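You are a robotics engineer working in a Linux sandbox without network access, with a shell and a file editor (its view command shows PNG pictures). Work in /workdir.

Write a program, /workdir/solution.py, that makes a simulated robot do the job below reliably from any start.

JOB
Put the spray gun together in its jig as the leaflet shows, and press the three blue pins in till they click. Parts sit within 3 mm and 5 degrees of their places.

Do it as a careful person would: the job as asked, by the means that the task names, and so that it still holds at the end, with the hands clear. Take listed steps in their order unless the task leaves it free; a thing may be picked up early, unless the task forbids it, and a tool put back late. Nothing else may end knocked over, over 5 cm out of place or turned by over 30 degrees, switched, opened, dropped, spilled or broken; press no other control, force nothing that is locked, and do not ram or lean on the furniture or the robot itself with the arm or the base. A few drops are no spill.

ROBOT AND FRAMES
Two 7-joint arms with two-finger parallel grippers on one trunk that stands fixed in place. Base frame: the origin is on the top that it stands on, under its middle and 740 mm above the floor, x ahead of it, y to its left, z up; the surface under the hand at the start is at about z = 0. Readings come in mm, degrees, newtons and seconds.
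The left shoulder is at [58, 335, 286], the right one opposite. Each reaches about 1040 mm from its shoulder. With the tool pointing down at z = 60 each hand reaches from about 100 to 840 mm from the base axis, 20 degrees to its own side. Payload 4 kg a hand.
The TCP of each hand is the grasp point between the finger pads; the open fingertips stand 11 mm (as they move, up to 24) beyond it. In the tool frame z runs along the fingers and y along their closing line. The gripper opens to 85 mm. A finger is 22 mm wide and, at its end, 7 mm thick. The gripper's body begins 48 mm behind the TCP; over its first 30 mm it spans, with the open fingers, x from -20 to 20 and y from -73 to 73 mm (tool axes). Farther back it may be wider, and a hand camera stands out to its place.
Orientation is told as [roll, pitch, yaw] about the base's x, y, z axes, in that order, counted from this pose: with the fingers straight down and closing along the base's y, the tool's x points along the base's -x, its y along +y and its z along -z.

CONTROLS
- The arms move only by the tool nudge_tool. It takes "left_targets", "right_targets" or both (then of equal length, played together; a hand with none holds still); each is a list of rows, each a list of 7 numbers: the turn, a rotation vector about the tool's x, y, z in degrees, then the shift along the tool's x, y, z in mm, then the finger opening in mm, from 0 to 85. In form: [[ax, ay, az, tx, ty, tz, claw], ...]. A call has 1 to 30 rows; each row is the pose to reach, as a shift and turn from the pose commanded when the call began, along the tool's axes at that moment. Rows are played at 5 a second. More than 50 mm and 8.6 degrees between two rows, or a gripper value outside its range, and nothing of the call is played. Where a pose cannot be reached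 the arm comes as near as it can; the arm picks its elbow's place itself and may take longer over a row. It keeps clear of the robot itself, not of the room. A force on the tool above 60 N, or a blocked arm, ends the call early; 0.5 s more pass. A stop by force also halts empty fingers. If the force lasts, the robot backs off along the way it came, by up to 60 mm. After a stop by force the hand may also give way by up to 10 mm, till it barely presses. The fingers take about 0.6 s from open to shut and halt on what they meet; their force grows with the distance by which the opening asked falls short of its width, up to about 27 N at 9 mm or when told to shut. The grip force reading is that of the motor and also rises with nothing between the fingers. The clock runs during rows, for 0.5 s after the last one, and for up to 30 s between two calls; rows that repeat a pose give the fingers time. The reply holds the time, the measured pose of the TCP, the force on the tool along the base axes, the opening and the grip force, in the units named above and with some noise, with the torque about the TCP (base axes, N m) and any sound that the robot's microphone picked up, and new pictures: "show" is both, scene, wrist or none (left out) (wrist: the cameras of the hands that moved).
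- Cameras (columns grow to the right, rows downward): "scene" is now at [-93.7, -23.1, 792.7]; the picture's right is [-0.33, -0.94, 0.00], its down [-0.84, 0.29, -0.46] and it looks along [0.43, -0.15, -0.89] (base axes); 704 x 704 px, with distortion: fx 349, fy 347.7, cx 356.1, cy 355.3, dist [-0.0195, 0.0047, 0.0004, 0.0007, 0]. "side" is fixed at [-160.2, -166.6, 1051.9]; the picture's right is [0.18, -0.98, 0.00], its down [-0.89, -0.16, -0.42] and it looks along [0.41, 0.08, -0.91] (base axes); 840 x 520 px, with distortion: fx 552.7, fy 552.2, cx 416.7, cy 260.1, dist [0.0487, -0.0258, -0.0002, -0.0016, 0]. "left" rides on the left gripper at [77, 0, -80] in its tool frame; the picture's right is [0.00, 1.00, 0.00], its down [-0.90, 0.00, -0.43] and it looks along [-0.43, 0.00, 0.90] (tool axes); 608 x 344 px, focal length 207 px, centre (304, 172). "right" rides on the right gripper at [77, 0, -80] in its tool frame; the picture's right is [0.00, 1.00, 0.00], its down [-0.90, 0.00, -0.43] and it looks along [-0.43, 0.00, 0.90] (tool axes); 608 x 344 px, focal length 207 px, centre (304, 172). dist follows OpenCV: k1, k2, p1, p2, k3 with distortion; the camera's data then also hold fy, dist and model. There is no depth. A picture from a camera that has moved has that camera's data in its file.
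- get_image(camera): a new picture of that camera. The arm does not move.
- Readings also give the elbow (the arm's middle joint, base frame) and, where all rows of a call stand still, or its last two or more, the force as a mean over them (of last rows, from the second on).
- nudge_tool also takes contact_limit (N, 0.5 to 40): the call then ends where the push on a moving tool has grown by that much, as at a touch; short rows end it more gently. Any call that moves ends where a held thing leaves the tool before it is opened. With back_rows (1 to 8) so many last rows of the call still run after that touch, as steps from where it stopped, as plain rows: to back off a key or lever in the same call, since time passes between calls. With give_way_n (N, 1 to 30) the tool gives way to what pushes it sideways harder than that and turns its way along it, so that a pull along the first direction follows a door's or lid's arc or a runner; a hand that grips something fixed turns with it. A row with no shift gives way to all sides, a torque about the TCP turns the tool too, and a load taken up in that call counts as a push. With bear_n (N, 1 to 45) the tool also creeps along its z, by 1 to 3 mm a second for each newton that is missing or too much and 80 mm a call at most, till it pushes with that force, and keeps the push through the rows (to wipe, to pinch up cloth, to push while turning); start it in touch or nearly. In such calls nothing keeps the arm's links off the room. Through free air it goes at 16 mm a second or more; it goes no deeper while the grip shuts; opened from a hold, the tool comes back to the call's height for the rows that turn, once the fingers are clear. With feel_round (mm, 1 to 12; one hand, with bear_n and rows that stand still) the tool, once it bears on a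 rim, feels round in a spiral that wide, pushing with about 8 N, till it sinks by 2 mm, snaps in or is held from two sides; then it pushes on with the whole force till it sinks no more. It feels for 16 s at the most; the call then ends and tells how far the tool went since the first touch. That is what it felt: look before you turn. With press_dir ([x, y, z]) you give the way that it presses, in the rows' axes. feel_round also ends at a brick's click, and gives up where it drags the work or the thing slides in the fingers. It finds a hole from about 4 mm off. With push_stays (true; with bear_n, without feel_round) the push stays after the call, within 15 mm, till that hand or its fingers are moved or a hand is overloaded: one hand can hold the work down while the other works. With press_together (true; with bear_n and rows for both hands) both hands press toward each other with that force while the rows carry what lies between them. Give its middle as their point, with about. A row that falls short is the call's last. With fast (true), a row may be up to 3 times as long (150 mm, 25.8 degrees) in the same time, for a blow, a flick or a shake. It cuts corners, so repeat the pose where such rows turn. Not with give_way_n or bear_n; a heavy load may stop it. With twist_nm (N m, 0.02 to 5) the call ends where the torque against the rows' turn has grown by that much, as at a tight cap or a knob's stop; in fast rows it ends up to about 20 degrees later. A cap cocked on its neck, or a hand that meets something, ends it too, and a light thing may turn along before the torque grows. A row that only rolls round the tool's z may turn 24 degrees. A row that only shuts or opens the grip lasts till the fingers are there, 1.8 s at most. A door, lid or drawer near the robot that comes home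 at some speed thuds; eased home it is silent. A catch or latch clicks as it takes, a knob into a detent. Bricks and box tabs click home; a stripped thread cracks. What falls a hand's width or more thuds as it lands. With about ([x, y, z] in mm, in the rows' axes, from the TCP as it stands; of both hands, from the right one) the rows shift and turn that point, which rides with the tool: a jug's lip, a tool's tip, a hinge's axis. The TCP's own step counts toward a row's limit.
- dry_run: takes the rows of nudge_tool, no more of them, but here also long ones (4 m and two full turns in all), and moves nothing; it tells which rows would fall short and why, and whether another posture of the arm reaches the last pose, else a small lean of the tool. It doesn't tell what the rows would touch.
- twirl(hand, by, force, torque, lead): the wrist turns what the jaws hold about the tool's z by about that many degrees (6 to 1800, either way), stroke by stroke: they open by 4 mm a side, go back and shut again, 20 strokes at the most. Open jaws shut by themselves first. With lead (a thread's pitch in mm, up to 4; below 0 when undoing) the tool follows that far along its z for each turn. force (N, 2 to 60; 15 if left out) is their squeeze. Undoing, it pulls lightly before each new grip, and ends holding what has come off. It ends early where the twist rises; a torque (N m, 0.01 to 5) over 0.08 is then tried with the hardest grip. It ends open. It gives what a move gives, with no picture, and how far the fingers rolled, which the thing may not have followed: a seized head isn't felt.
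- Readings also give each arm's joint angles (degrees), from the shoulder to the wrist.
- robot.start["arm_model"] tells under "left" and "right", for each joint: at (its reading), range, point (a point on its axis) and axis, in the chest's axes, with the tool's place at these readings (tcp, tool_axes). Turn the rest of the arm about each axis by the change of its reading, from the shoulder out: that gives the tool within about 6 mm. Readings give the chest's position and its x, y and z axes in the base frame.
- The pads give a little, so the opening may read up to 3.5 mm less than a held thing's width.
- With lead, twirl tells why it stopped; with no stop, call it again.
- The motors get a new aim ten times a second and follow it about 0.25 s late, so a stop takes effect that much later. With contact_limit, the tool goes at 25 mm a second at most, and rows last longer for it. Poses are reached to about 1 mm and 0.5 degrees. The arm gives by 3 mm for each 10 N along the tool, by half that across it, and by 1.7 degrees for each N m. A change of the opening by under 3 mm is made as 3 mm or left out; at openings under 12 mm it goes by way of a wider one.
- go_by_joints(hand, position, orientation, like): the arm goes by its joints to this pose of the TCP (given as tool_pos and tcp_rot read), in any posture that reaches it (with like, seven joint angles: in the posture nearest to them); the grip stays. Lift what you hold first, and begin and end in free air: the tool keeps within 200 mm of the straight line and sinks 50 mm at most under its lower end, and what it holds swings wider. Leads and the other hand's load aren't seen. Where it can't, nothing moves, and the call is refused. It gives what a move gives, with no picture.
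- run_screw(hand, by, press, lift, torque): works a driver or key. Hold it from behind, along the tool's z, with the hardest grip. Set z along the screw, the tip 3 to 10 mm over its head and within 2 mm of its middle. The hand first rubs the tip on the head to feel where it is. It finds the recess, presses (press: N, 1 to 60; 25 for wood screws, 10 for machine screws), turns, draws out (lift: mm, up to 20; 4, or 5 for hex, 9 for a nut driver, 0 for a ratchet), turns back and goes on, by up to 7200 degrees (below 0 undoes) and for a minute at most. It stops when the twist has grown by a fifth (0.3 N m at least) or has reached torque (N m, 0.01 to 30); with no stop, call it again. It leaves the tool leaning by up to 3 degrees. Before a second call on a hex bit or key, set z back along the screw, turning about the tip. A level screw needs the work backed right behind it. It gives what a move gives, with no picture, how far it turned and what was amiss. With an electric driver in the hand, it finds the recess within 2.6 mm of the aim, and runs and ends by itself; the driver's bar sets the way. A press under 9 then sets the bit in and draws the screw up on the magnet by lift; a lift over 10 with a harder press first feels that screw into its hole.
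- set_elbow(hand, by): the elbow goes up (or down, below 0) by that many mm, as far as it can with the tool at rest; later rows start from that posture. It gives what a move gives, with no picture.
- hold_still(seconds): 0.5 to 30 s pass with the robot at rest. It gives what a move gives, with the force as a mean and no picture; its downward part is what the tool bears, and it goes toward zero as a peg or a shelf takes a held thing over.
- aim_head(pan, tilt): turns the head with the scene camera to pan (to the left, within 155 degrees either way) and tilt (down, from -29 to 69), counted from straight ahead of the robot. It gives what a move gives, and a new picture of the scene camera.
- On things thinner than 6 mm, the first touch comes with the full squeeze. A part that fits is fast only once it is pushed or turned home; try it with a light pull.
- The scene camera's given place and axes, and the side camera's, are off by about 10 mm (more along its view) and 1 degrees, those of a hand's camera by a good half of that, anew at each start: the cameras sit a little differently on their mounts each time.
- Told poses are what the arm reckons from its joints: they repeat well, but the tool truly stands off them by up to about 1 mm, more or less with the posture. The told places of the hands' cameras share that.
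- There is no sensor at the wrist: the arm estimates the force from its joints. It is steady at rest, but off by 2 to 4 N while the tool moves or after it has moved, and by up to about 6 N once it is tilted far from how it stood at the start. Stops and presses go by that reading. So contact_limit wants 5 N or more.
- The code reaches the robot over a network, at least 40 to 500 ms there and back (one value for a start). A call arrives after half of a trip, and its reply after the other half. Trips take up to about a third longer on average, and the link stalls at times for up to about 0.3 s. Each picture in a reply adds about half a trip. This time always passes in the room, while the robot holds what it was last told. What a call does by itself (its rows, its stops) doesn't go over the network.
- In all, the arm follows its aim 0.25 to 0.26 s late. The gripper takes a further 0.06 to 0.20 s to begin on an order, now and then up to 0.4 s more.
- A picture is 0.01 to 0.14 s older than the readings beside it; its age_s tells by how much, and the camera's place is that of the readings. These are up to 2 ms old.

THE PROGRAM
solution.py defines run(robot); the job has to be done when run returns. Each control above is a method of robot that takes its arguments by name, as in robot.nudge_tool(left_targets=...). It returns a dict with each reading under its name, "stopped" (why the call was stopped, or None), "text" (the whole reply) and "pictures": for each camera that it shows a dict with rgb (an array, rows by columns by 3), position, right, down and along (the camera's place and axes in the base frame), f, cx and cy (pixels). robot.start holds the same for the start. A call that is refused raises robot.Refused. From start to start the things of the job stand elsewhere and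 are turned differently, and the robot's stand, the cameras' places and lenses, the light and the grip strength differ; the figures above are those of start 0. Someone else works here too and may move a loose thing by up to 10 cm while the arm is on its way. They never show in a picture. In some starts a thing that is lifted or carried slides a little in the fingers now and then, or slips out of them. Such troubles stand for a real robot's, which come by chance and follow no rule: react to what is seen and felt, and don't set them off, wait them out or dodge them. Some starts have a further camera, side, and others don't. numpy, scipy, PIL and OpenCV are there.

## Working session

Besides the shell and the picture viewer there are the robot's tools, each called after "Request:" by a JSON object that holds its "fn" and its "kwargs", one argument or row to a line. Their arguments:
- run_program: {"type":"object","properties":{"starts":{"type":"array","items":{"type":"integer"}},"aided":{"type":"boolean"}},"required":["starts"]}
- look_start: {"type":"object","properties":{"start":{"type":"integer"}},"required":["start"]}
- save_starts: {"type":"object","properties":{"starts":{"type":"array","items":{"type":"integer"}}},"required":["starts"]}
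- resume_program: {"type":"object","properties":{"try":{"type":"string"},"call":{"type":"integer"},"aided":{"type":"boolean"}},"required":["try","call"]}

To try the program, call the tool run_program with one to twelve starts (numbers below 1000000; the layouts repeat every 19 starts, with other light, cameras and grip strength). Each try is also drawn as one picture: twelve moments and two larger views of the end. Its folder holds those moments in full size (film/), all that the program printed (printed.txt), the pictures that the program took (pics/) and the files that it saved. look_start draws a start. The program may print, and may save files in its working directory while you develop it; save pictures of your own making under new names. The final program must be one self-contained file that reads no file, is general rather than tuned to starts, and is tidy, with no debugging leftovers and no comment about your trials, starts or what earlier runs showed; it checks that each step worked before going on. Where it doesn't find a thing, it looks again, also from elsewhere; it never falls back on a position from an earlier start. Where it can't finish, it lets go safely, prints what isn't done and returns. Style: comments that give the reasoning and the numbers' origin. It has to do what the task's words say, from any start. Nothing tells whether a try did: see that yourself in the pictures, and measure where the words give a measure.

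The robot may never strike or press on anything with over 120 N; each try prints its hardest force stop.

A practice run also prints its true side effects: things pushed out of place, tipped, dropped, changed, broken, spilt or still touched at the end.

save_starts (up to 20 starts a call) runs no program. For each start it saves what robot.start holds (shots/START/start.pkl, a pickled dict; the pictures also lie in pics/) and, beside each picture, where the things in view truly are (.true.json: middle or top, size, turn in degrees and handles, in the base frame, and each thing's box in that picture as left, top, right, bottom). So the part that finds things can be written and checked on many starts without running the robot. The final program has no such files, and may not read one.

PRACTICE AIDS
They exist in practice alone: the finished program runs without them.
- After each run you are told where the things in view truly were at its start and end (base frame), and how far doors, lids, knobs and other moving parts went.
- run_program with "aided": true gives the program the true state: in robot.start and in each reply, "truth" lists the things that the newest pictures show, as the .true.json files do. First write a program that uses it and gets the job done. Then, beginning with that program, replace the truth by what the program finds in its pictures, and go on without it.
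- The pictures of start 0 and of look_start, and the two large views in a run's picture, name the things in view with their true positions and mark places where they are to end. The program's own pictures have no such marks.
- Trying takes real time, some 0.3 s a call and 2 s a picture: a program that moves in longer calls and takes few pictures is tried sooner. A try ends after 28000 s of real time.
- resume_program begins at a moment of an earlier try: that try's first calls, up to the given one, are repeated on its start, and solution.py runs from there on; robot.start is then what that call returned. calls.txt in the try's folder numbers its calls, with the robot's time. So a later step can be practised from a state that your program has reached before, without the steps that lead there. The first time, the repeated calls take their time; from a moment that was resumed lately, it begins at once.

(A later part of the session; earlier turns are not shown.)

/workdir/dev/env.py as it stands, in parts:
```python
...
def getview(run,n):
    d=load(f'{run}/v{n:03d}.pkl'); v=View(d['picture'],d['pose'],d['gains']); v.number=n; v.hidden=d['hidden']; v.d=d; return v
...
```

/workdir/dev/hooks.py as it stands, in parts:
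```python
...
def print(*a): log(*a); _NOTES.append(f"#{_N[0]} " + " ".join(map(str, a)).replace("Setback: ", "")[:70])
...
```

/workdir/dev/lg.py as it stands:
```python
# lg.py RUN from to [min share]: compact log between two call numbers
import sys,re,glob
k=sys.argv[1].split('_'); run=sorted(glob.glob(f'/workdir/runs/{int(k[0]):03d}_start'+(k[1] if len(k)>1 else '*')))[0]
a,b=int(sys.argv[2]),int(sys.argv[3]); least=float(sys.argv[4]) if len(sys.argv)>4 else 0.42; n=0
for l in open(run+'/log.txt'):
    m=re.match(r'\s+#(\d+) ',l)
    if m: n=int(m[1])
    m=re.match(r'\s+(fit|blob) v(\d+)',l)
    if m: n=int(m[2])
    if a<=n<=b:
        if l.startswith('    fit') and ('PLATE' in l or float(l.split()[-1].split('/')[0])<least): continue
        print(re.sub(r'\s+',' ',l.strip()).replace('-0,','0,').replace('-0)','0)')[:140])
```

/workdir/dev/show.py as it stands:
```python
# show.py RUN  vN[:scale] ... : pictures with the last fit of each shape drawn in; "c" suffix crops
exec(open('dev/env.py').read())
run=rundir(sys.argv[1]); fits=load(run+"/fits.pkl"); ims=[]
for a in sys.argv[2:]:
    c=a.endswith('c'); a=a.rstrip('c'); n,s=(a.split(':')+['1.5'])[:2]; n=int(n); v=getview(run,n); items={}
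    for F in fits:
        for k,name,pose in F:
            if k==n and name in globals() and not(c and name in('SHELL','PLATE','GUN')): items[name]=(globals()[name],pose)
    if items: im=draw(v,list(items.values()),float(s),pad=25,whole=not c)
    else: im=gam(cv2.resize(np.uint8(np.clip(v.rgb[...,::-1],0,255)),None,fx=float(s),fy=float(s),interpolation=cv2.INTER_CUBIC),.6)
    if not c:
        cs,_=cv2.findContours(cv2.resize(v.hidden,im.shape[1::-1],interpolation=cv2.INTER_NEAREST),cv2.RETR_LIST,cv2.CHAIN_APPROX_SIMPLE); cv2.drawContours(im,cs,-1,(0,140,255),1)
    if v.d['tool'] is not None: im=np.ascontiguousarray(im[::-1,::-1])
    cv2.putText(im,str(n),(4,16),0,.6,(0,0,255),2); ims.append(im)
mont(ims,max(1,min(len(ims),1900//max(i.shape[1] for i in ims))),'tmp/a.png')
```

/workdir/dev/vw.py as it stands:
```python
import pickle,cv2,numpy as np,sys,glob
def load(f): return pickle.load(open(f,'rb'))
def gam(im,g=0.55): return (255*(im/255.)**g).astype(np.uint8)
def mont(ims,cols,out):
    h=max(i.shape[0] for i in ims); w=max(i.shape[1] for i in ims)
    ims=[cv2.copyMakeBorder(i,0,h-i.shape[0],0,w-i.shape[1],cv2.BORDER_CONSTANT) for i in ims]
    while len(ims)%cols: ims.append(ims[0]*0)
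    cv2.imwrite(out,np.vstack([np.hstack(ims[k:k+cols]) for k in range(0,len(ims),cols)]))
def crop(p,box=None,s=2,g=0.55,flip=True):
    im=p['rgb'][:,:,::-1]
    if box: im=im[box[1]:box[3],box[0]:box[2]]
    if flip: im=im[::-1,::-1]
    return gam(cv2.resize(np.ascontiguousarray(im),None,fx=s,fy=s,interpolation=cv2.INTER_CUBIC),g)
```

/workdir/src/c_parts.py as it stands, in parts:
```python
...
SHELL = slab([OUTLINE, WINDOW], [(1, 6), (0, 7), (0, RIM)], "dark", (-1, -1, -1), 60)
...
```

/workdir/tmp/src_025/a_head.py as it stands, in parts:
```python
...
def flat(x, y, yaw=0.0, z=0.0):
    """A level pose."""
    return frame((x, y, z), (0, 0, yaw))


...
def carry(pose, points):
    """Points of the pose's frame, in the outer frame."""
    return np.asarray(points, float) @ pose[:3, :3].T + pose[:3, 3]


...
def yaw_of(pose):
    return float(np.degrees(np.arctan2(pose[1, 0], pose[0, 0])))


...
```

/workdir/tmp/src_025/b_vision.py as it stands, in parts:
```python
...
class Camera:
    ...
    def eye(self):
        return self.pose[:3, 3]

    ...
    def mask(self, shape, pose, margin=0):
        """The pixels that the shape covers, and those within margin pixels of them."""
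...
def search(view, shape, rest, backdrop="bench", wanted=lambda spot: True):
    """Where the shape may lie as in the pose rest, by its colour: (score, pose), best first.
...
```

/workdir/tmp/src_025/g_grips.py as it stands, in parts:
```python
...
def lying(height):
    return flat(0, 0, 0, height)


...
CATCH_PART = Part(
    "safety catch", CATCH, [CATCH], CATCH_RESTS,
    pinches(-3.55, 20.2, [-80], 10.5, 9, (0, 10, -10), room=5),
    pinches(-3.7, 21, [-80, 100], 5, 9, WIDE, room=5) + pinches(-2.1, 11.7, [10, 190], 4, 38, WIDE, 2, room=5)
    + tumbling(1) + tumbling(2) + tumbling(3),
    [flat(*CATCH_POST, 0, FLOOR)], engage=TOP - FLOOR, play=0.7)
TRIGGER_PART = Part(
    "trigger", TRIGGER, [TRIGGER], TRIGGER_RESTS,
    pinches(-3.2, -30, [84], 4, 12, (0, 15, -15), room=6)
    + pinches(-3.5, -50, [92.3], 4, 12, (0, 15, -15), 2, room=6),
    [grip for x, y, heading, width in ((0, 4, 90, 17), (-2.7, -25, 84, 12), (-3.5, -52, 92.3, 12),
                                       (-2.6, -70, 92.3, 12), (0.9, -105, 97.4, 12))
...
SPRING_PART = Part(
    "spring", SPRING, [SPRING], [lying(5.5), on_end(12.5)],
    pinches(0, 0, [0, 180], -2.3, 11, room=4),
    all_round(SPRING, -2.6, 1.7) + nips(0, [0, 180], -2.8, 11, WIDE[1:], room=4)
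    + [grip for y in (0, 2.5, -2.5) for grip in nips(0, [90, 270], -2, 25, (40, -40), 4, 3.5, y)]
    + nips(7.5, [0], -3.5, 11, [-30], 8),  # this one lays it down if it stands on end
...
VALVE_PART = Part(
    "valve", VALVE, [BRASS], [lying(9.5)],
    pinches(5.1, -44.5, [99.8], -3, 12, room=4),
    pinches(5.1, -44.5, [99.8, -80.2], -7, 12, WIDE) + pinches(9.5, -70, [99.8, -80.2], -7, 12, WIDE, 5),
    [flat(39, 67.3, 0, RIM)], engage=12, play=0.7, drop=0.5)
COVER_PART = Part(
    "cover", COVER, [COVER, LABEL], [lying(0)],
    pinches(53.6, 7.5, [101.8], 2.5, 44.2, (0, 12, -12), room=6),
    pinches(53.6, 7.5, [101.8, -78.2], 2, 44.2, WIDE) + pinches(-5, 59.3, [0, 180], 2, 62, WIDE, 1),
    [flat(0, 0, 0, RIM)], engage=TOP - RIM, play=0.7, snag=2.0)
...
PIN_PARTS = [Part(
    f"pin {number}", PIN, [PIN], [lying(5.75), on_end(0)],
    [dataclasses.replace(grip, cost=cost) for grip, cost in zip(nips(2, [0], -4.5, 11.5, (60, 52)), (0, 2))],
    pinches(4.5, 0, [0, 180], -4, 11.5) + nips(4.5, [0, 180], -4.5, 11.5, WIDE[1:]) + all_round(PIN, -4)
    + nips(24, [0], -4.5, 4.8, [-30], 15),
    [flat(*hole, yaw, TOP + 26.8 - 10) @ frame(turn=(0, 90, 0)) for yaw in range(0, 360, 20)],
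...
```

View /workdir/tmp/a.png

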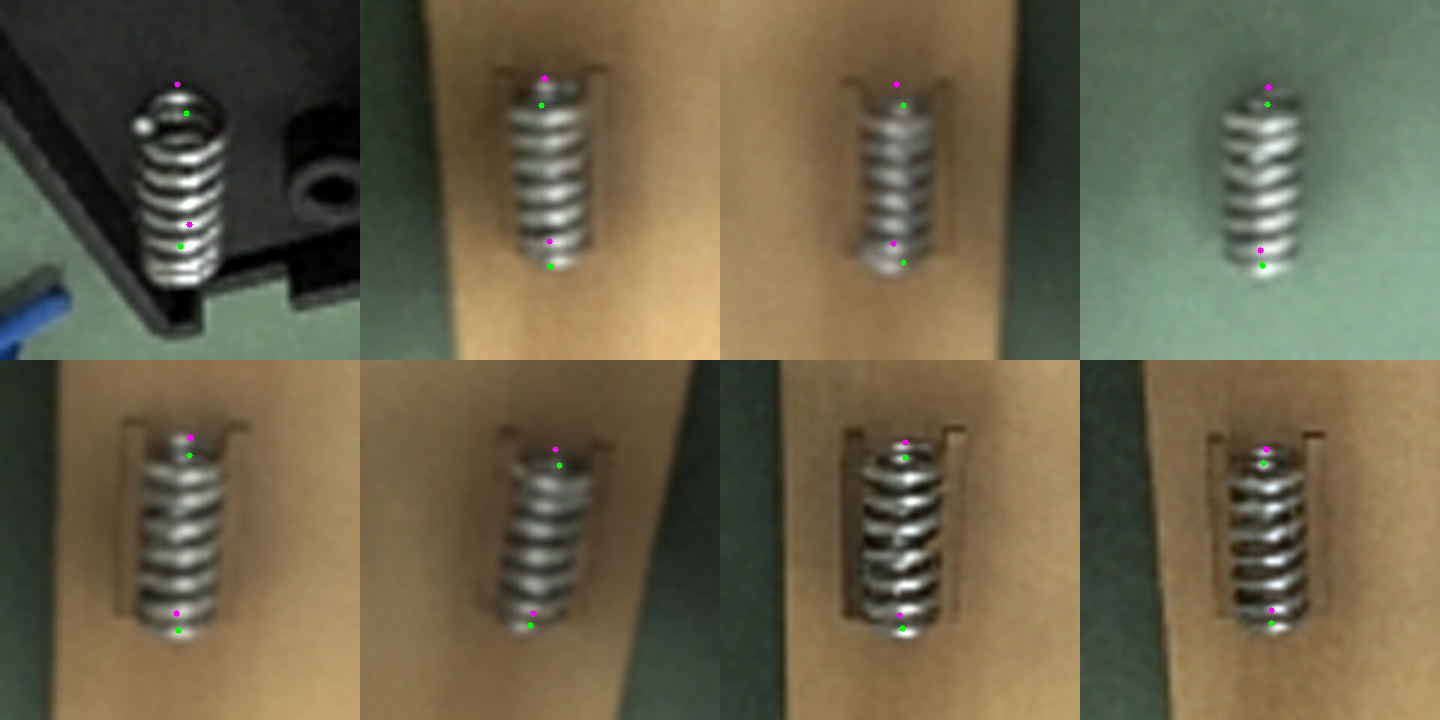

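```bash
cd /workdir; python3 dev/lg.py 28_48 60 130 | grep -v "PLATE\| go " | cut -c1-120
```

```text
fit v61 BRASS [-2.1 0.9 0. -0. -0. -0.9] 0.79/34
fit v61 BRASS [-1.8 1.6 -0.4 -1.3 -0.1 -1.4] 0.82/34
options (453.6,-25.1,9.5|[ -0. -0. -92.4]) 0 rD0:0.6 lD0:7.7 rF1:13.6 rF6:13.6 rub 0.0
fit v63 BRASS [ 1.3 -0.6 0.1 0. -0. 0.5] 0.83/111
fit v61 BRASS+BRASS [ 1.3 -0.4 -0.2 0.2 -0.4 0.4] 0.59/39 0.90/114
fit v61 BRASS+BRASS [ 0.8 -0.4 -6.1 0.6 3.5 0.2] 0.61/33 0.74/105
fit v61 BRASS+BRASS [ 1.6 -0.3 11.7 0.1 -0.5 0.4] 0.52/44 0.86/121
#64 216s r nu (410.5,-28.7,30.5|188,0,0) gap 20.5 F[0, 0, -1]
#65 218s r nu (410.4,-28.8,30.5|188,0,0) gap 11.6 F[0, 0, 0]
#66 220s r nu (410.3,-28.9,78.6|188,0,0) gap 11.6 F[0, -1, -4] off[-1.3 0.8 -0.6]
TRUTH gun valve [373, 37, 58, -92, 0]
TRUTH safety catch [298, -226, 19, -91, 2]
TRUTH gun valve [350, -177, 20, -90, 0]
#68 225s r nu (388.2,-240.8,129.9|190,0,0) gap 0.0 F[-3, 1, -1]
TRAVEL FAILED 66 (388.0,-240.5,78.3|190,0,0) stopped (right hand): the held thing left the tool
Setback: stopped (right hand): the held thing left the tool.
#69 227s r nu (388.2,-240.9,129.7|190,0,0) gap 5.9 F[-3, 1, -1]
#70 230s r nu (388.6,-241.0,175.2|190,0,0) gap 85.1 F[0, 1, -1]
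===== valve at call 70
fit v72 BRASS [ 0.6 -0.3 -1.3 -0.8 -1.3 0.3] 0.69/68
sits valve True
===== cover at call 72
options (324.5,-464.7,0.0|[ -0. -0. -163.5]) 120 rF8:22.4 lF6:30.7 lF12:30.8 rD0:inf rub 124.6
fit v74 COVER+LABEL [ 0.5 1.5 -0.2 0. -0. 2.3] 0.95/314 1.00/58
fit v74 COVER+LABEL [ 0.5 1.3 -0.5 0.3 0.2 2.2] 0.96/315 1.00/58
options (327.8,-461.8,-0.2|[ 0. 0. -158.2]) 0 rD2:6.7 rD0:8.6 rF13:18.0 rF18:18.0 rub 0.0
fit v76 CATCH [-0.8 0.2 0. -0. 0. -1.2] 0.45/44
sits safety catch True
fit v76 TRIGGER [-0.6 0.3 -0. -0. -0. -0.8] 0.49/136
sits trigger True
blob v76 coil (421.3,-178.7,19.9|[ 0. 0. -89.9]) moved [-0.2 -1.7] 0.81
sits spring True
fit v76 BRASS [ 1.3 -0.4 0.3 -0.7 -0.8 0.4] 0.84/108
sits valve True
fit v78 COVER+LABEL [ 0.2 -1.4 0. -0.1 -0.1 0.1] 0.71/478 1.00/129
fit v74 COVER+LABEL [ 0.2 -0.9 -0.6 0.8 -0.7 -0.1] 0.89/314 1.00/58 0.63/475 1.00/130
fit v74 COVER+LABEL [ 0.5 -0.8 -12.6 0.8 -0.7 -0.1] 0.90/314 1.00/58 0.63/475 1.00/130
fit v74 COVER+LABEL [-0.1 -1.1 11.4 0.8 -0.7 -0.1] 0.89/314 1.00/58 0.63/475 1.00/130
#79 271s r nu (283.4,-493.8,25.3|123,0,-12) gap 56.4 F[1, 2, 0]
#80 272s r nu (283.3,-493.7,25.3|123,0,-12) gap 44.6 F[0, 2, -1]
#81 275s r nu (283.5,-493.7,73.8|123,0,-12) gap 44.6 F[-1, 1, -1] off[-2.1 -0. -0.5]
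TRUTH gun cover [326, -462, 56, -158, 0]
TRUTH gun cover [364, -199, 55, -90, 0]
fit v83 COVER+LABEL [-0.9 -0.3 0.2 0.2 0.2 -0.1] 0.48/423 1.00/194
#84 283s r nu (379.2,-249.7,46.0|192,0,-12) gap 44.6 F[-2, 0, -2] off[-1.4 0.7 -0.2]
TRUTH gun cover [365, -199, 28, -90, 0]
lower cover short 0.6
#85 285s r nu (379.3,-250.0,44.8|192,0,-12) gap 50.8 F[-1, 0, -1] off[-1.5 0.4 -0.4]
#86 288s r nu (382.7,-249.1,89.9|192,0,-12) gap 84.8 F[-1, 0, -1]
fit v87 COVER+LABEL [ 0.1 -0.6 -0.3 0.3 -0.2 0.3] 0.50/475 1.00/129
sits cover True
===== pin 1 at call 87
options (493.8,-98.3,5.8|[ 0. 0. -66.]) 120 rD1:6.2 lD1:10.5 rF3:13.9 rF48:14.9 rub 11.2
fit v90 PIN [ 0.3 0.6 0. -1.2 -1.1] 1.00/34
fit v90 PIN [-0. 0.4 -0. 0. 0. 0.1] 0.83/18
options (493.8,-99.4,6.4|[ 2.5 3.9 -64.2]) 0 rD0:4.2 rD1:4.6 lD0:8.9 lD1:8.9 rub 0.1
fit v94 PIN+PIN [ 0.1 -1.6 0.3 -0.3 -5.7] 0.75/24 0.81/31
fit v96 PIN [-0. -1.7 -0. -1.1 0. ] 0.81/31
#97 323s r nu (489.5,-91.0,25.7|115,0,60) gap 26.1 F[-3, -1, 0] TOUCH
#98 325s r nu (489.6,-91.0,25.7|115,0,60) gap 26.4 F[-4, -2, 4]
#99 326s r nu (489.6,-90.9,25.5|115,0,60) gap 26.4 F[-4, -2, 8]
Setback: the fingers don't get down to the pin 1.
#100 329s r nu (482.7,-76.8,56.6|115,0,60) gap 84.8 F[-1, 0, -1]
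===== pin 1 at call 100
options (493.8,-100.6,5.7|[ 0. 0. -65.3]) 120 lD1:12.5 lD0:12.5 rD0:13.0 rD1:13.4 rub 0.1
fit v115 PIN [ 0.1 0.2 -0. -0.3 -1.4] 1.00/37
fit v115 PIN [-0.2 0.3 -0. -0. 0. 0.1] 0.79/19
options (492.3,-99.7,6.4|[ 2.3 3.7 -64.7]) 0 lD0:6.6 lD1:6.7 rD1:15.0 rD0:15.6 rub 0.1
TRUTH leaflet [639, -198, 133, -93, 0]
fit v118 PIN+PIN [ 0.4 -1.3 0.3 -0.3 -5. ] 0.88/26 0.85/33
fit v121 PIN [ 0.2 -0.7 -0. -0.1 -0. ] 0.91/33
#122 415s l nu (488.4,-91.1,26.4|115,1,60) gap 25.7 F[-1, 2, 9]
#123 416s l nu (488.6,-91.0,26.4|116,0,60) gap 25.7 F[0, 0, 13]
#124 418s l nu (487.8,-90.8,25.2|115,0,60) gap 25.7 F[0, 0, 16]
TRUTH gun valve [350, -176, 19, -90, 5]
TRUTH gun cover [364, -198, 30, -90, 3]
Setback: the fingers don't get down to the pin 1.
#125 421s l nu (479.9,-74.9,53.4|115,-1,60) gap 85.1 F[2, 0, 3]
TRUTH gun valve [350, -177, 20, -90, 0]
TRUTH gun cover [365, -198, 27, -90, 0]
===== pin 1 at call 125
options (492.3,-100.0,5.7|[ -0. -0. -64.8]) 120 lD1:15.6 lD0:15.8 lF3:18.8 lF48:18.9 rub 0.1
fit v129 PIN [ 0. 0.6 -0. -0.7 -0.6] 1.00/36
fit v129 PIN [-0. 0.4 0. 0. 0. -0.2] 0.89/19
options (492.3,-100.5,6.5|[ 2.8 4.4 -65.1]) 0 lD1:13.7 lD0:15.0 rD1:17.4 rD0:18.2 rub 0.1
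```

```bash
cd /workdir; python3 dev/lg.py 28_50 42 52 | grep -v "PLATE\| go " | cut -c1-130; echo ...; python3 dev/lg.py 28_50 160 178 | grep -v "PLATE\| go " | cut -c1-130; echo ...;  python3 dev/lg.py 28_50 212 240 | grep -v "PLATE\| go " | cut -c1-130
```

```text
fit v42 CATCH [-0.4 0. -0. -0. -0.6 0.4] 0.92/53
#43 145s l nu (471.3,-5.7,44.5|-80,0,0) gap 8.8 F[2, 0, 4] off[ 0.2 -0.7 -0.7]
TRUTH safety catch [474, 3, 20, 180, 1]
lower safety catch short -0.3
#44 146s l nu (471.2,-5.7,44.3|-80,0,0) gap 14.8 F[2, 0, 2] off[ 0.2 -0.6 0.1]
#45 149s l nu (470.7,-5.9,89.4|-79,0,1) gap 84.8 F[1, 0, 2]
fit v46 CATCH [ 0.3 -0.4 0. 0. -0. 1. ] 0.99/71
sits safety catch True
===== trigger at call 46
options (763.3,202.2,0.0|[ 0. 0. 126.]) 120 lD2:6.9 lD5:9.7 lF28:19.3 lF32:19.3 rub 185.0
fit v48 TRIGGER [-0.5 -0.5 0.1 0. 0. 0. ] 0.99/141
fit v48 TRIGGER [-1.2 -0.8 2.3 2.4 -2.7 -0. ] 0.99/143
fit v48 TRIGGER [-0.3 -0.3 0. 0. 0. 0.6] 0.81/140
fit v48 TRIGGER [0.4 0.4 0.3 0.4 3.5 0.5] 0.87/140
options (745.7,201.5,0.1|[ 0. -0. 121.5]) 0 rD0:inf rD1:inf rD2:inf rD3:inf rub 42.7
Setback: no hand can take the trigger as it lies.
===== trigger at call 48
options (745.7,201.5,0.1|[ 0. -0. 121.5]) 120 lD2:6.3 lD5:8.7 lF28:18.2 lF32:18.2 rub 41.9
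fit v50 TRIGGER [-1.3 -0.9 0.1 0. 0. 0.1] 0.97/143
fit v50 TRIGGER [-1.8 -1.1 1.1 1.7 -1.4 0.1] 0.99/141
fit v50 TRIGGER [-1. -0.5 0. 0. 0. 0.6] 0.81/140
fit v50 TRIGGER [-0.4 -0.1 0.8 -0.6 3.1 0.6] 0.85/139
options (746.0,202.4,0.1|[ 0. -0. 121.6]) 0 lF8:33.6 lF12:33.6 lF10:34.4 lF14:34.4 rub 6.7
fit v52 TRIGGER [-0.1 -0.7 -0. -0. 0. -0.1] 0.75/132
fit v50 TRIGGER+TRIGGER [ 0. -0.1 -0.5 1.1 0.7 0.1] 0.98/141 0.70/130
fit v50 TRIGGER+TRIGGER [ 0. -0.4 -12.2 1.1 0.8 0.1] 0.98/142 0.71/128
fit v50 TRIGGER+TRIGGER [ 0. 0.2 11.4 1.2 0.7 0. ] 0.98/141 0.71/130
...
#160 451s r nu (164.1,30.6,72.2|124,0,0) gap 44.5 F[-1, 0, -1] off[-1.5 -0.2 0.7]
TRUTH gun cover [209, 59, 55, -157, 0]
TRUTH gun cover [502, -63, 55, -180, 0]
fit v162 COVER+LABEL [-0.6 -0.1 -0.1 -0.1 -0.1 0.1] 0.78/394 1.00/182
#163 458s r nu (449.4,-71.9,43.8|102,0,0) gap 44.5 F[0, 0, 3] off[-0.9 -0.3 0.4]
TRUTH gun cover [502, -63, 27, -180, 0]
lower cover short 0.5
#164 459s r nu (449.0,-72.3,43.1|102,0,0) gap 50.7 F[1, -1, 1] off[-0.2 -0.5 -0.2]
TRUTH trigger spring [522, -120, 20, -180, 1]
#165 462s r nu (448.7,-72.5,87.7|102,0,0) gap 84.8 F[-1, -1, 1]
fit v166 COVER+LABEL [-0.4 0.6 0.4 0.1 -0.2 0.1] 0.66/459 1.00/121
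sits cover True
===== pin 1 at call 166
options (628.0,-74.1,5.8|[ -0. -0. -132.]) 120 rF3:14.9 rF2:15.0 rF48:15.9 rF12:15.9 rub 53.5
fit v168 PIN [ 0.5 0. 0. -0.1 -1.3] 1.00/34
fit v168 PIN [ 0.3 0.1 0. 0. -0. -0. ] 0.89/18
options (627.3,-74.2,6.4|[ 5.1 1.9 -139.5]) 0 rF9:21.0 rF4:21.4 rF10:22.9 lF10:28.4 rub 1.5
#170 473s r nu (627.3,-79.4,76.6|86,0,0) gap 0.0 F[-1, 0, 2]
#171 478s r nu (628.1,-79.5,35.8|86,0,0) gap 0.0 F[-2, -3, 9]
TRUTH push pin [618, -83, 8, -26, 100]
#172 481s r nu (648.9,-61.6,23.9|86,0,0) gap 0.0 F[0, -1, 2]
TRUTH push pin [629, -72, 14, 22, 180]
#173 485s r nu (648.9,-61.8,69.0|86,0,0) gap 85.3 F[0, -2, 1]
DRAG pin 1
dragged from (627.3,-74.2,6.4|[ 5.1 1.9 -139.5]) to (648.6,-56.0,6.4|[ -0. -0. -139.6])
options (648.6,-56.0,6.4|[ -0. -0. -139.6]) 120 rF3:16.5 rF2:16.7 rF48:17.3 rF8:17.5 rub 0.0
fit v175 PIN [-0.1 0.3 0. 0. -0. 0.5] 1.00/18
options (628.7,-72.4,0.0|[-16.1 -89. -16.1]) 0 rF84:38.2 lF84:39.8 lF84:40.0 lF84:42.3 rub 0.1
fit v178 PIN [ 0.3 -0.1 0. 0. 0. -0.1] 1.00/22
...
#212 565s r nu (575.1,-122.6,83.2|0,0,0) gap 0.0 F[-1, 1, 2]
#213 570s r nu (576.3,-122.9,62.7|0,0,0) gap 0.0 F[-4, -2, 18] snap
TRUTH push pin [576, -123, 25, -54, 1]
#214 573s r nu (574.7,-122.1,89.7|0,0,0) gap 85.3 F[-1, 0, 1]
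TRUTH trigger spring [522, -120, 20, -180, 1]
===== pin 2 at call 214
options (720.5,136.7,5.7|[ 0. 0. 130.5]) 120 lF2:19.1 lF3:19.1 lF5:19.7 lF8:19.7 rub 5.8
fit v218 PIN [ 0.7 -0.4 0. -1.5 -1.6] 1.00/39
fit v218 PIN [ 0.3 0.2 0. 0. -0. -0.2] 0.90/20
options (720.8,136.0,6.4|[ -4.5 2.1 130.4]) 0 lF74:25.8 lF37:25.8 lF39:30.9 lF75:30.9 rub 0.5
fit v220 PIN [ 0.1 -0.4 0. 1.6 -0.7] 1.00/38
#221 592s l nu (711.8,141.4,24.8|252,0,-2) gap 32.8 F[2, -1, 2]
#222 594s l nu (711.8,141.4,24.7|252,0,-2) gap 11.7 F[2, -1, 2]
TRUTH push pin [716, 156, 5, 18, 80]
Setback: the fingers didn't close on the pin 2.
#223 595s l nu (711.7,141.4,24.6|252,0,-2) gap 17.7 F[2, -1, 2]
TRUTH push pin [716, 156, 5, 25, 79]
#224 598s l nu (712.1,142.3,69.9|252,0,-2) gap 84.8 F[2, -1, 2]
===== pin 2 at call 224
options (721.1,135.9,6.5|[ -5.6 2.5 132. ]) 120 lF2:16.1 lF3:16.1 lF12:17.0 lF48:17.0 rub 18.6
fit v226 PIN [ 0.1 -0.4 -0. -1.1 0.1] 0.95/38
fit v226 PIN [ 0.1 0.8 0. 0. -0. 0.2] 0.85/20
options (712.3,144.3,6.6|[-3.5 4.9 70.8]) 0 rD0:13.7 lD0:19.4 rD1:19.8 lD1:20.4 rub 2.5
fit v228 PIN [-0.2 -0.5 0. -1.3 1.9] 1.00/35
#229 614s l nu (715.6,152.7,25.4|99,0,6) gap 25.5 F[2, 1, 1]
#230 616s l nu (715.5,152.7,25.3|99,0,7) gap 12.0 F[2, 0, 1]
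TRUTH push pin [715, 159, 5, 50, 82]
Setback: the fingers didn't close on the pin 2.
#231 617s l nu (715.5,152.7,25.2|99,0,7) gap 17.7 F[2, 0, 1]
TRUTH push pin [715, 159, 5, 52, 79]
#232 620s l nu (715.0,154.8,70.2|99,0,7) gap 85.3 F[1, 1, 1]
===== pin 2 at call 232
options (712.0,144.0,6.9|[-4.5 6.4 69.5]) 120 rD0:9.9 lD1:11.4 lD0:11.9 rD1:12.2 rub 2.6
fit v236 PIN [ 0.2 -0.4 -0. -2.8 0.2] 1.00/36
fit v236 PIN [ 0.1 0.2 0. 0. -0. 0.6] 0.78/18
options (716.8,145.6,6.6|[-4.8 4.2 97.7]) 0 lF66:24.3 lF30:24.3 lF12:24.8 lF2:25.0 rub 0.0
fit v240 PIN [-0.1 1. -0. -3. 1. ] 1.00/37
```

```bash
cd /workdir; python3 dev/lg.py 28_52 178 192 | grep -v "PLATE\| go " | cut -c1-130; echo ...; grep -n "fit v.*SHELL+PLATE" runs/028_start55/log.txt | cut -c1-220; python3 dev/show.py 28_55 9:1 11:1 14:1 16:1 2>&1 | tail -1; ls runs/028_start55/v0[01]*.pkl | tr '\n' ' ' | sed 's/runs.028_start55.//g'
```

```text
fit v179 PIN [ 0.1 0. -0. 0. -0.4] 1.00/36
fit v179 PIN [ 0.4 0.2 0. -0. -0. 0.1] 0.84/19
options (574.7,34.3,6.5|[ 7.2 1.1 -161.8]) 0 rF70:23.0 lF70:25.5 rF73:53.3 lF73:56.0 rub 0.1
fit v181 PIN [ 0.3 -0.8 0. 2.8 -0.6] 0.92/36
options (574.8,33.9,6.5|[ 6.9 1.3 -159.1]) 0 rF73:61.6 lF73:64.4 rD0:inf rD1:inf rub 10.3
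TRUTH leaflet [554, -226, 133, -84, 0]
#183 502s r nu (569.9,36.6,76.2|246,0,0) gap 0.0 F[0, 0, 0]
#184 507s r nu (569.6,37.8,35.4|246,0,0) gap 0.0 F[-2, 1, 7]
TRUTH push pin [561, 31, 6, 105, 90]
#185 509s r nu (566.3,48.1,35.2|246,0,0) gap 0.0 F[0, 0, 6]
TRUTH push pin [559, 36, 6, 108, 90]
#186 512s r nu (565.6,47.4,76.3|246,0,0) gap 85.3 F[1, 1, 1]
DRAG pin 3
dragged from (574.8,33.9,6.5|[ 6.9 1.3 -159.1]) to (572.7,39.5,6.5|[ -0. -0. -159.2])
options (572.7,39.5,6.5|[ -0. -0. -159.2]) 120 rF67:21.8 rF70:23.4 rF63:24.2 lF67:24.3 rub 0.0
fit v189 PIN [ 0.5 -0. -0. -0.6 -1.4] 0.97/37
fit v189 PIN [-0. -0.2 -0. -0. -0. 0.1] 0.79/19
options (573.0,39.8,6.4|[ 5.8 0.9 -162.5]) 0 rF66:21.1 rF67:22.2 rF69:22.5 lF66:23.4 rub 0.0
fit v192 PIN [ 0.2 -0.8 0. 2.1 -1. ] 1.00/35
options (573.1,39.4,6.4|[ 6.2 1.1 -160.3]) 0 rF67:22.0 rF69:22.5 rF70:23.5 lF67:24.4 rub 0.0
...
12:    fit v8 SHELL+PLATE [19.7 -6.9 16.2 -0.2 -6.4  1.3 -1.1 -7.8 -1.7 -3.6  8.3  1.7] 0.05/327 0.32/241 0.10/489 0.26/325 0.14/391 0.29/309 0.30/439 0.33/307
22:    fit v20 SHELL+PLATE [  0.1   5.4 -13.6   0.1   0.5  -0.   -0.1   5.9   1.2   0.1  -0.1  -0.1] 0.91/313 0.98/244 0.92/365 0.97/310 0.93/408 0.92/319 0.93/402 0.94/294
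66:    fit v48 SHELL+PLATE [-2.5  1.1  8.4  0.7  0.3  0.1  0.4  0.4 -0.2  0.5 -0.6 -0.1] 0.94/354 1.00/264 0.93/387 0.96/323 0.80/459 0.81/339 0.90/455 0.99/331
FileNotFoundError: [Errno 2] No such file or directory: 'runs/028_start55/v009.pkl'
v002.pkl v006.pkl v008.pkl v010.pkl v014.pkl v016.pkl v018.pkl 
```

```bash
cd /workdir; head -24 runs/028_start55/log.txt | sed -e 's/ \+/ /g' | cut -c1-150; python3 dev/show.py 28_55 2:0.7 8:1 10:1 14:1 16:1 18:1
```

```text
===== safety catch at call 0
 fit v2 SHELL [ 4.4 -3.6 3.1] 0.96/157
 #3 8s l go (366.7,401.7,339.1|112,23,-3) q[-15,18,-1,84,0,102,82] 
 #4 14s l go (221.3,580.7,340.2|-75,-12,-9) q[0,18,76,94,-12,96,-28] 
 #5 17s l go (172.7,639.7,339.5|-20,-0,-0) q[0,30,108,99,-28,91,-50] 
 #7 19s r go (411.5,-226.2,155.2|-0,0,25) q[-8,40,-32,91,11,78,153] 
 #9 33s r go (439.0,-151.5,95.0|120,0,25) q[66,38,34,109,7,41,-103] 
 #11 37s r go (439.1,-194.1,91.7|154,0,25) q[23,29,-18,127,70,33,-127] 
 #12 40s r go (438.9,-236.5,89.4|188,-0,25) q[-24,37,-55,138,105,35,-110] 
 #13 47s r go (438.6,-300.7,84.6|240,0,25) q[-60,52,-69,127,61,29,12] 
 #15 51s r go (377.7,-260.3,95.5|270,-0,25) q[-53,45,-62,127,28,31,66] 
 fit v8 SHELL+PLATE [19.7 -6.9 16.2 -0.2 -6.4 1.3 -1.1 -7.8 -1.7 -3.6 8.3 1.7] 0.05/327 0.32/241 0.10/489 0.26/325 0.14/391 0.29/309 0.30/439 0.33/307
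Setback: the camera can't be measured against the jig.
===== safety catch at call 16
 fit v18 SHELL [ 2.8 -4.5 3.2] 0.95/133
 #19 57s r go (378.2,-260.0,154.7|-90,0,25) q[-55,32,-61,123,5,39,85] 
 fit v20 SHELL [0.9 7.5 0.3] 0.41/327
 #21 70s r go (375.0,-102.7,94.7|150,0,25) q[31,34,-33,121,63,50,-141] 
 #23 76s r go (348.3,-102.4,85.9|47,-0,25) q[66,48,41,96,-22,72,-149] 
 #24 77s r go (344.0,-103.2,84.8|30,-0,25) q[68,52,54,97,-35,79,-151] 
 #26 80s r go (376.3,-168.0,95.3|60,-0,25) q[47,39,17,100,1,63,-152] 
 fit v20 SHELL+PLATE [ 0.1 5.4 -13.6 0.1 0.5 -0. -0.1 5.9 1.2 0.1 -0.1 -0.1] 0.91/313 0.98/244 0.92/365 0.97/310 0.93/408 0.92/319 0.93/402 0.94/294
 options (161.5,38.6,0.0|[ 0. 0. -69.]) 120 rD1:1.9 rD0:3.7 lD0:7.3 lD2:8.0 rub 43.4
 #29 93s r go (200.0,67.1,73.4|30,-0,25) q[96,64,68,90,-56,94,-167] 
```

View /workdir/tmp/a.png

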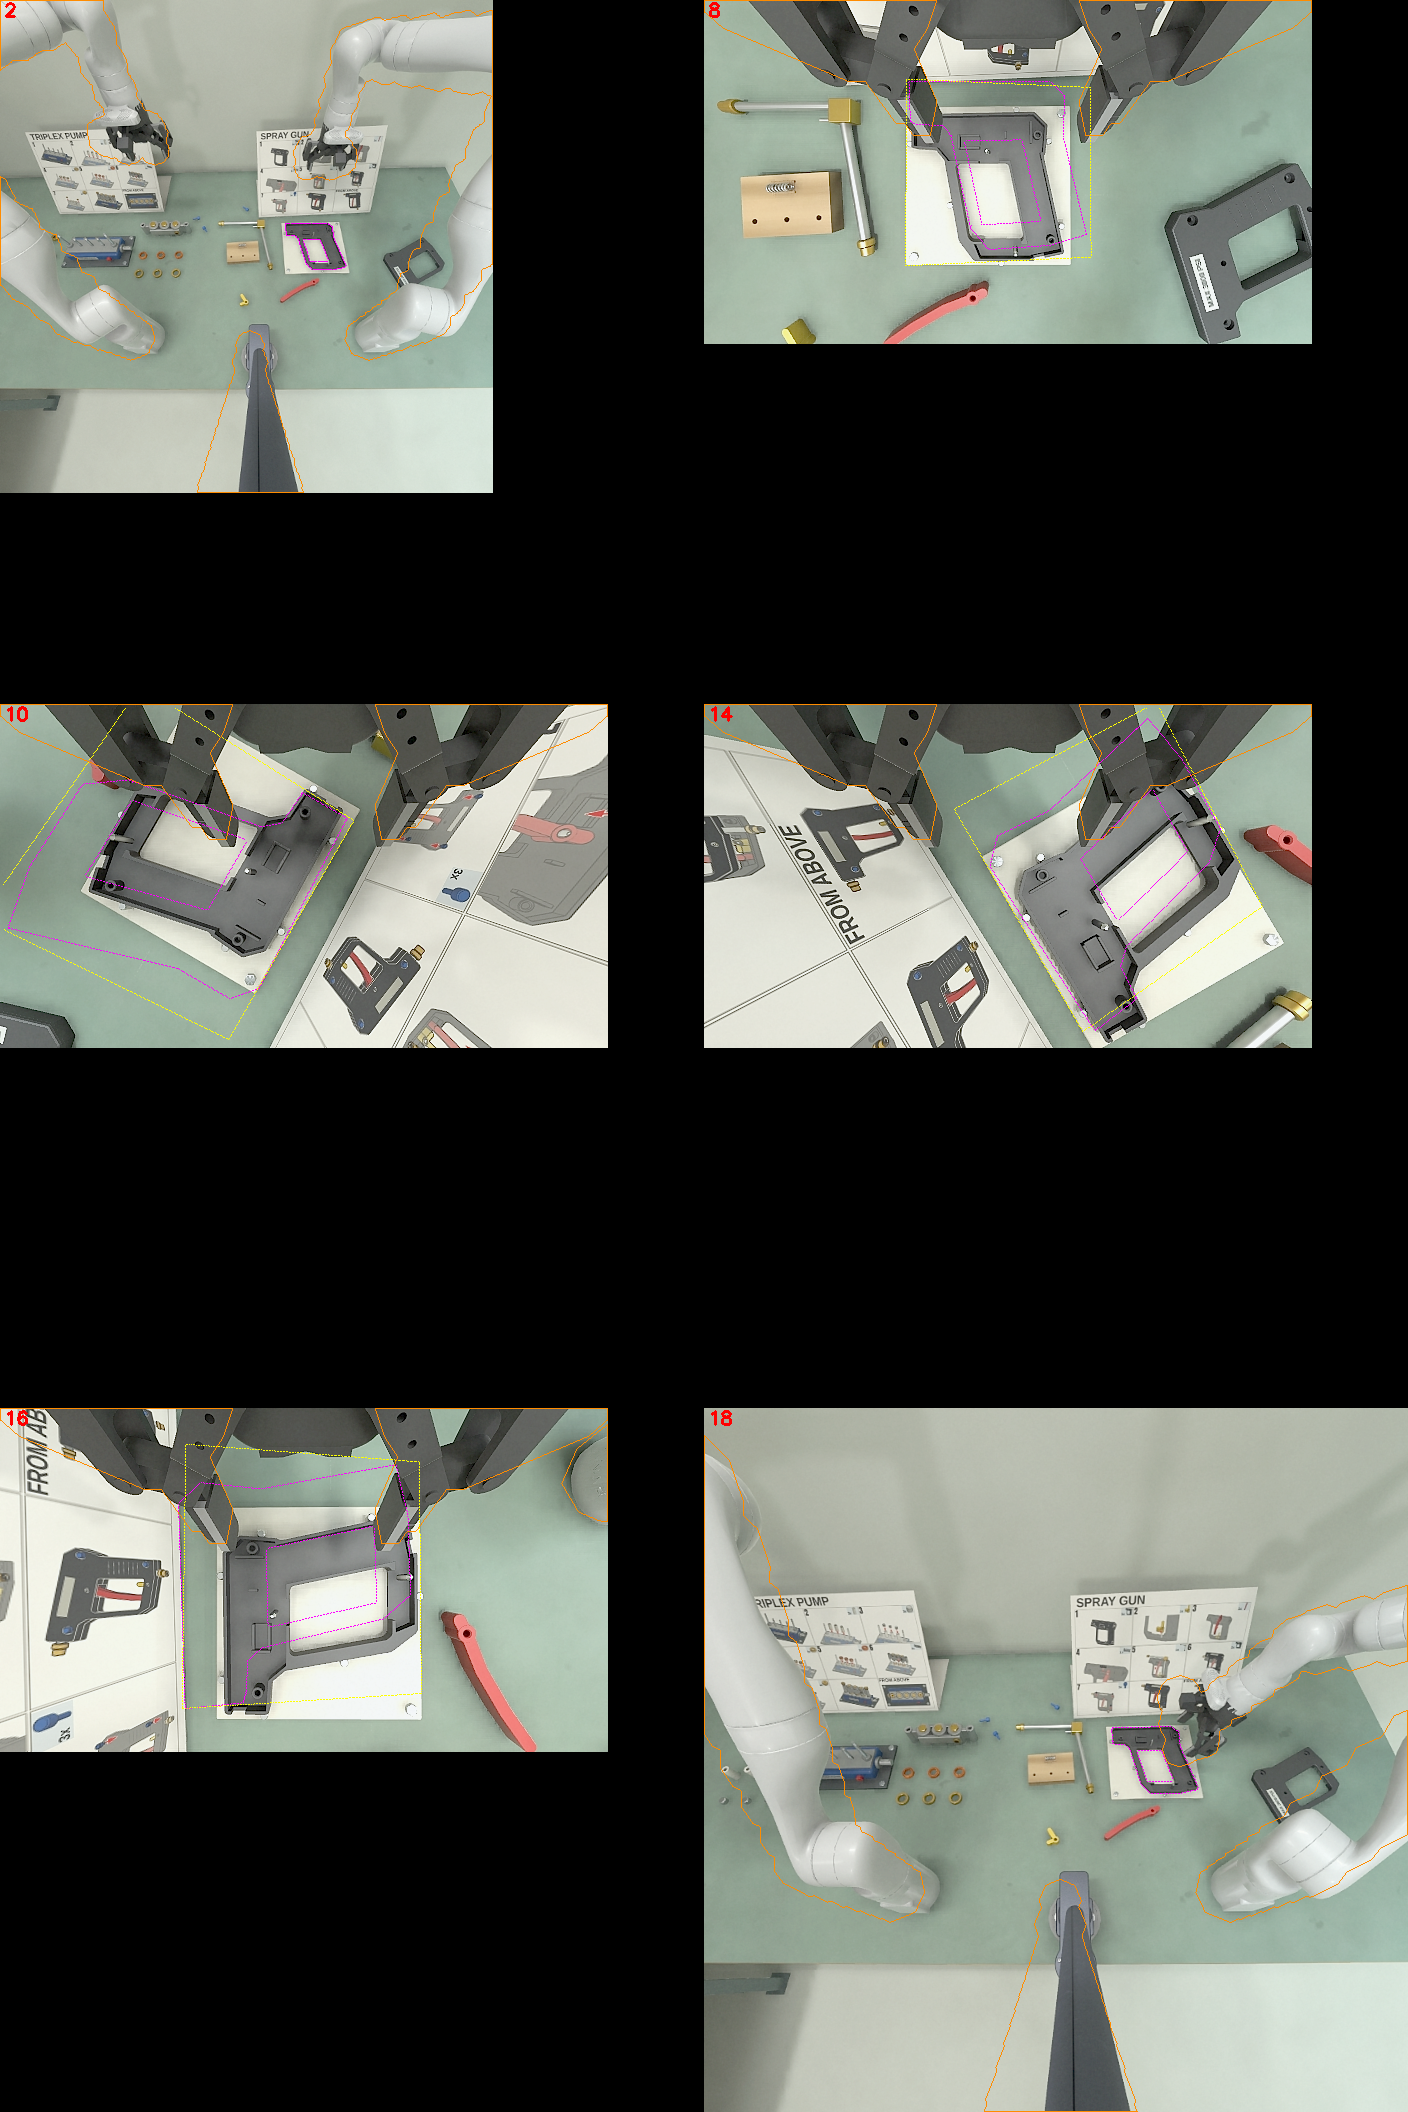

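```bash
cd /workdir; cat > dev/t_first.py <<'E'
exec(open('dev/env.py').read())
if len(sys.argv)>1: exec(open(sys.argv[1]).read())
out=[]
for run in sorted(glob.glob('runs/02[0278]*')):
    fs=sorted(glob.glob(run+'/v0[0-2]?.pkl')); D=[load(f) for f in fs]
    k=[i for i,d in enumerate(D) if d['tool'] is not None and d['plate'] is None]
    if not k: continue
    for i in k[:1]+k[4:5]:
        v=getview(run,int(fs[i][-7:-4])); c=np.array([t for t in v.d['truth'] if t['name']=='gun shell'][0]['centre'])
        F=search(v,SHELL,np.eye(4),'white',lambda s:np.abs((s-v.d['jig'][:3,3])[:2]).max()<105)
        m=v.mask(SHELL,flat(*c[:2],yaw_of(v.d['jig'])))>0
        out.append((round(F[0][0],2) if F else 0,run[5:],v.number,(F[0][1][:2,3]-c[:2]).round() if F else None,'told off',(v.d['jig'][:2,3]-c[:2]).round(),'light',np.percentile(v.rgb.mean(2)[m],(25,50,75)).round()))
for o in sorted(out,key=lambda o:o[0])[:12]: print(*o)
print(len(out),np.median([o[0] for o in out]), max(np.abs(o[5]).max() for o in out))
E
python3 dev/t_first.py
```

```text
0.35 028_start55 8 [4. 3.] told off [ 14. -27.] light [ 69.  87. 103.]
0.41 028_start55 20 [-12.   2.] told off [ 14. -27.] light [ 70.  82. 102.]
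0.42 020_start25 8 [13.  7.] told off [-6. -1.] light [ 65.  84. 104.]
0.43 020_start20 7 [2. 1.] told off [-21.  17.] light [44. 61. 80.]
0.43 020_start22 6 [-10.   1.] told off [ 14. -14.] light [ 73.  86. 100.]
0.46 020_start27 8 [-1. 10.] told off [-18.  14.] light [52. 70. 92.]
0.47 022_start29 7 [12. 12.] told off [-4.  5.] light [50. 66. 79.]
0.47 028_start48 7 [9. 6.] told off [ 2. -2.] light [55. 68. 82.]
0.49 022_start35 7 [2. 8.] told off [-11.  10.] light [50. 65. 79.]
0.49 028_start46 8 [ 5. -2.] told off [ 5. 11.] light [67. 79. 96.]
0.49 028_start47 7 [6. 8.] told off [-37.  16.] light [37. 57. 82.]
0.51 020_start23 6 [15.  9.] told off [-5.  9.] light [57. 72. 89.]
32 0.535 37.0
```

```bash
cd /workdir; cat > dev/t_scores.py <<'E'
exec(open('dev/env.py').read())
if len(sys.argv)>1: exec(open(sys.argv[1]).read())
P={'safety catch':CATCH_PART,'trigger':TRIGGER_PART,'trigger spring':SPRING_PART,'gun valve':VALVE_PART,'gun cover':COVER_PART,'push pin':PIN_PARTS[0]}
if os.environ.get('ONLY'): P={k:v for k,v in P.items() if os.environ['ONLY'] in k}
S=collections.defaultdict(list)
for run in sorted(glob.glob('runs/02[028]*')):
    for f in sorted(glob.glob(run+'/v???.pkl')):
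        d=load(f)
        if d['tool'] is None or d['load'] is not None or d['mount'] is None or d['pose'][2,2]>-0.95: continue
        v=None
        for t in d['truth'] or []:
            part=P.get(t['name']); c=np.array(t['centre'],float)
            if not part or np.abs((c-d['jig'][:3,3])[:2]).max()<110: continue
            aim=d['pose'][:3,3]+d['pose'][:3,2]*(c[2]-d['pose'][2,3])/d['pose'][2,2]
            if np.linalg.norm(aim-c)>45 or d['pose'][2,3]<135+part.shape.size/3: continue
            v=v or getview(run,int(f[-7:-4])); lv=20 if part is SPRING_PART and c[2]>20 else 0
            F=[s for s,p in search(v,part.shape,lying(lv)@part.rests[0],None,lambda s:np.linalg.norm((s-c)[:2])<30+part.shape.size/2) if np.linalg.norm((carry(p,part.shape.middle)-c)[:2])<15]
            S[t['name']].append((round(max(F,default=0),2),run[5:8]+'_'+run[14:],v.number))
for k,a in S.items(): a.sort(); print(k,len(a),'median',a[len(a)//2][0],a[:5])
E
python3 dev/t_scores.py
```

```text
trigger 31 median 0.85 [(0.44, '020_20', 71), (0.81, '028_49', 29), (0.82, '022_33', 49), (0.83, '020_22', 44), (0.83, '020_26', 35)]
trigger spring 35 median 0.79 [(0.57, '022_31', 74), (0.62, '028_50', 114), (0.65, '028_48', 47), (0.68, '028_51', 112), (0.69, '022_31', 65)]
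gun valve 33 median 0.48 [(0, '020_20', 71), (0.42, '020_22', 73), (0.42, '022_29', 68), (0.42, '028_46', 108), (0.42, '028_48', 61)]
gun cover 29 median 0.7 [(0.45, '020_28', 154), (0.52, '028_46', 122), (0.55, '022_36', 88), (0.56, '028_49', 81), (0.61, '020_22', 87)]
push pin 104 median 0.94 [(0.55, '028_50', 175), (0.9, '028_50', 226), (0.9, '028_50', 236), (0.91, '020_20', 166), (0.91, '020_21', 194)]
safety catch 40 median 0.94 [(0, '020_21', 17), (0.1, '020_20', 18), (0.4, '020_26', 20), (0.84, '028_46', 18), (0.85, '022_32', 33)]
```

```bash
cd /workdir; cat > dev/t_scene.py <<'E'
exec(open('dev/env.py').read())
out=[]
for run in sorted(glob.glob('runs/02[028]*')):
    f=sorted(glob.glob(run+'/v00?.pkl'))[0]; v=getview(run,int(f[-7:-4])); t=[t for t in v.d['truth'] if t['name']=='gun shell']
    if not t: continue
    c=np.array(t[0]['centre']); F=search(v,SHELL,np.eye(4),'white')
    good=[s for s,p in F if np.linalg.norm((p[:3,3]-c)[:2])<60]; bad=[s for s,p in F if np.linalg.norm((p[:3,3]-c)[:2])>=60]
    out.append((round(max(good,default=0),2),round(max(bad,default=0),2)))
print(sorted(a for a,b in out)[:8],np.median([a for a,b in out]),sorted(b for a,b in out)[-5:])
E
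for T in 95 108; do sed -i -E "s/\(light < [0-9]+\) & \(abs\(red - blue\) < 0.22\)/(light < $T) \& (abs(red - blue) < 0.22)/" src/b_vision.py; echo T $T; python3 dev/t_scene.py; python3 dev/t_first.py | cut -c1-28 | sed -n '1,4p;$p' | tr '\n' ';'; ONLY=cover python3 dev/t_scores.py; done
```

```text
T 95
[0.52, 0.55, 0.56, 0.56, 0.58, 0.58, 0.58, 0.59] 0.62 [0.37, 0.38, 0.39, 0.39, 0.41]
0.35 028_start55 8 [4. 3.] t;0.41 028_start55 20 [-12.   ;0.42 020_start25 8 [13.  7.];0.43 020_start20 7 [2. 1.] t;32 0.535 37.0;gun cover 29 median 0.7 [(0.45, '020_28', 154), (0.52, '028_46', 122), (0.55, '022_36', 88), (0.56, '028_49', 81), (0.61, '020_22', 87)]
T 108
[0.53, 0.56, 0.57, 0.58, 0.58, 0.59, 0.6, 0.6] 0.64 [0.44, 0.45, 0.45, 0.45, 0.46]
0.45 028_start55 8 [6. 4.] t;0.47 028_start55 20 [-12.   ;0.48 020_start25 8 [12.  9.];0.49 020_start20 7 [4. 3.] t;32 0.56 37.0;gun cover 29 median 0.71 [(0.67, '020_22', 87), (0.67, '020_27', 83), (0.67, '028_46', 122), (0.67, '028_53', 75), (0.68, '022_36', 88)]
```

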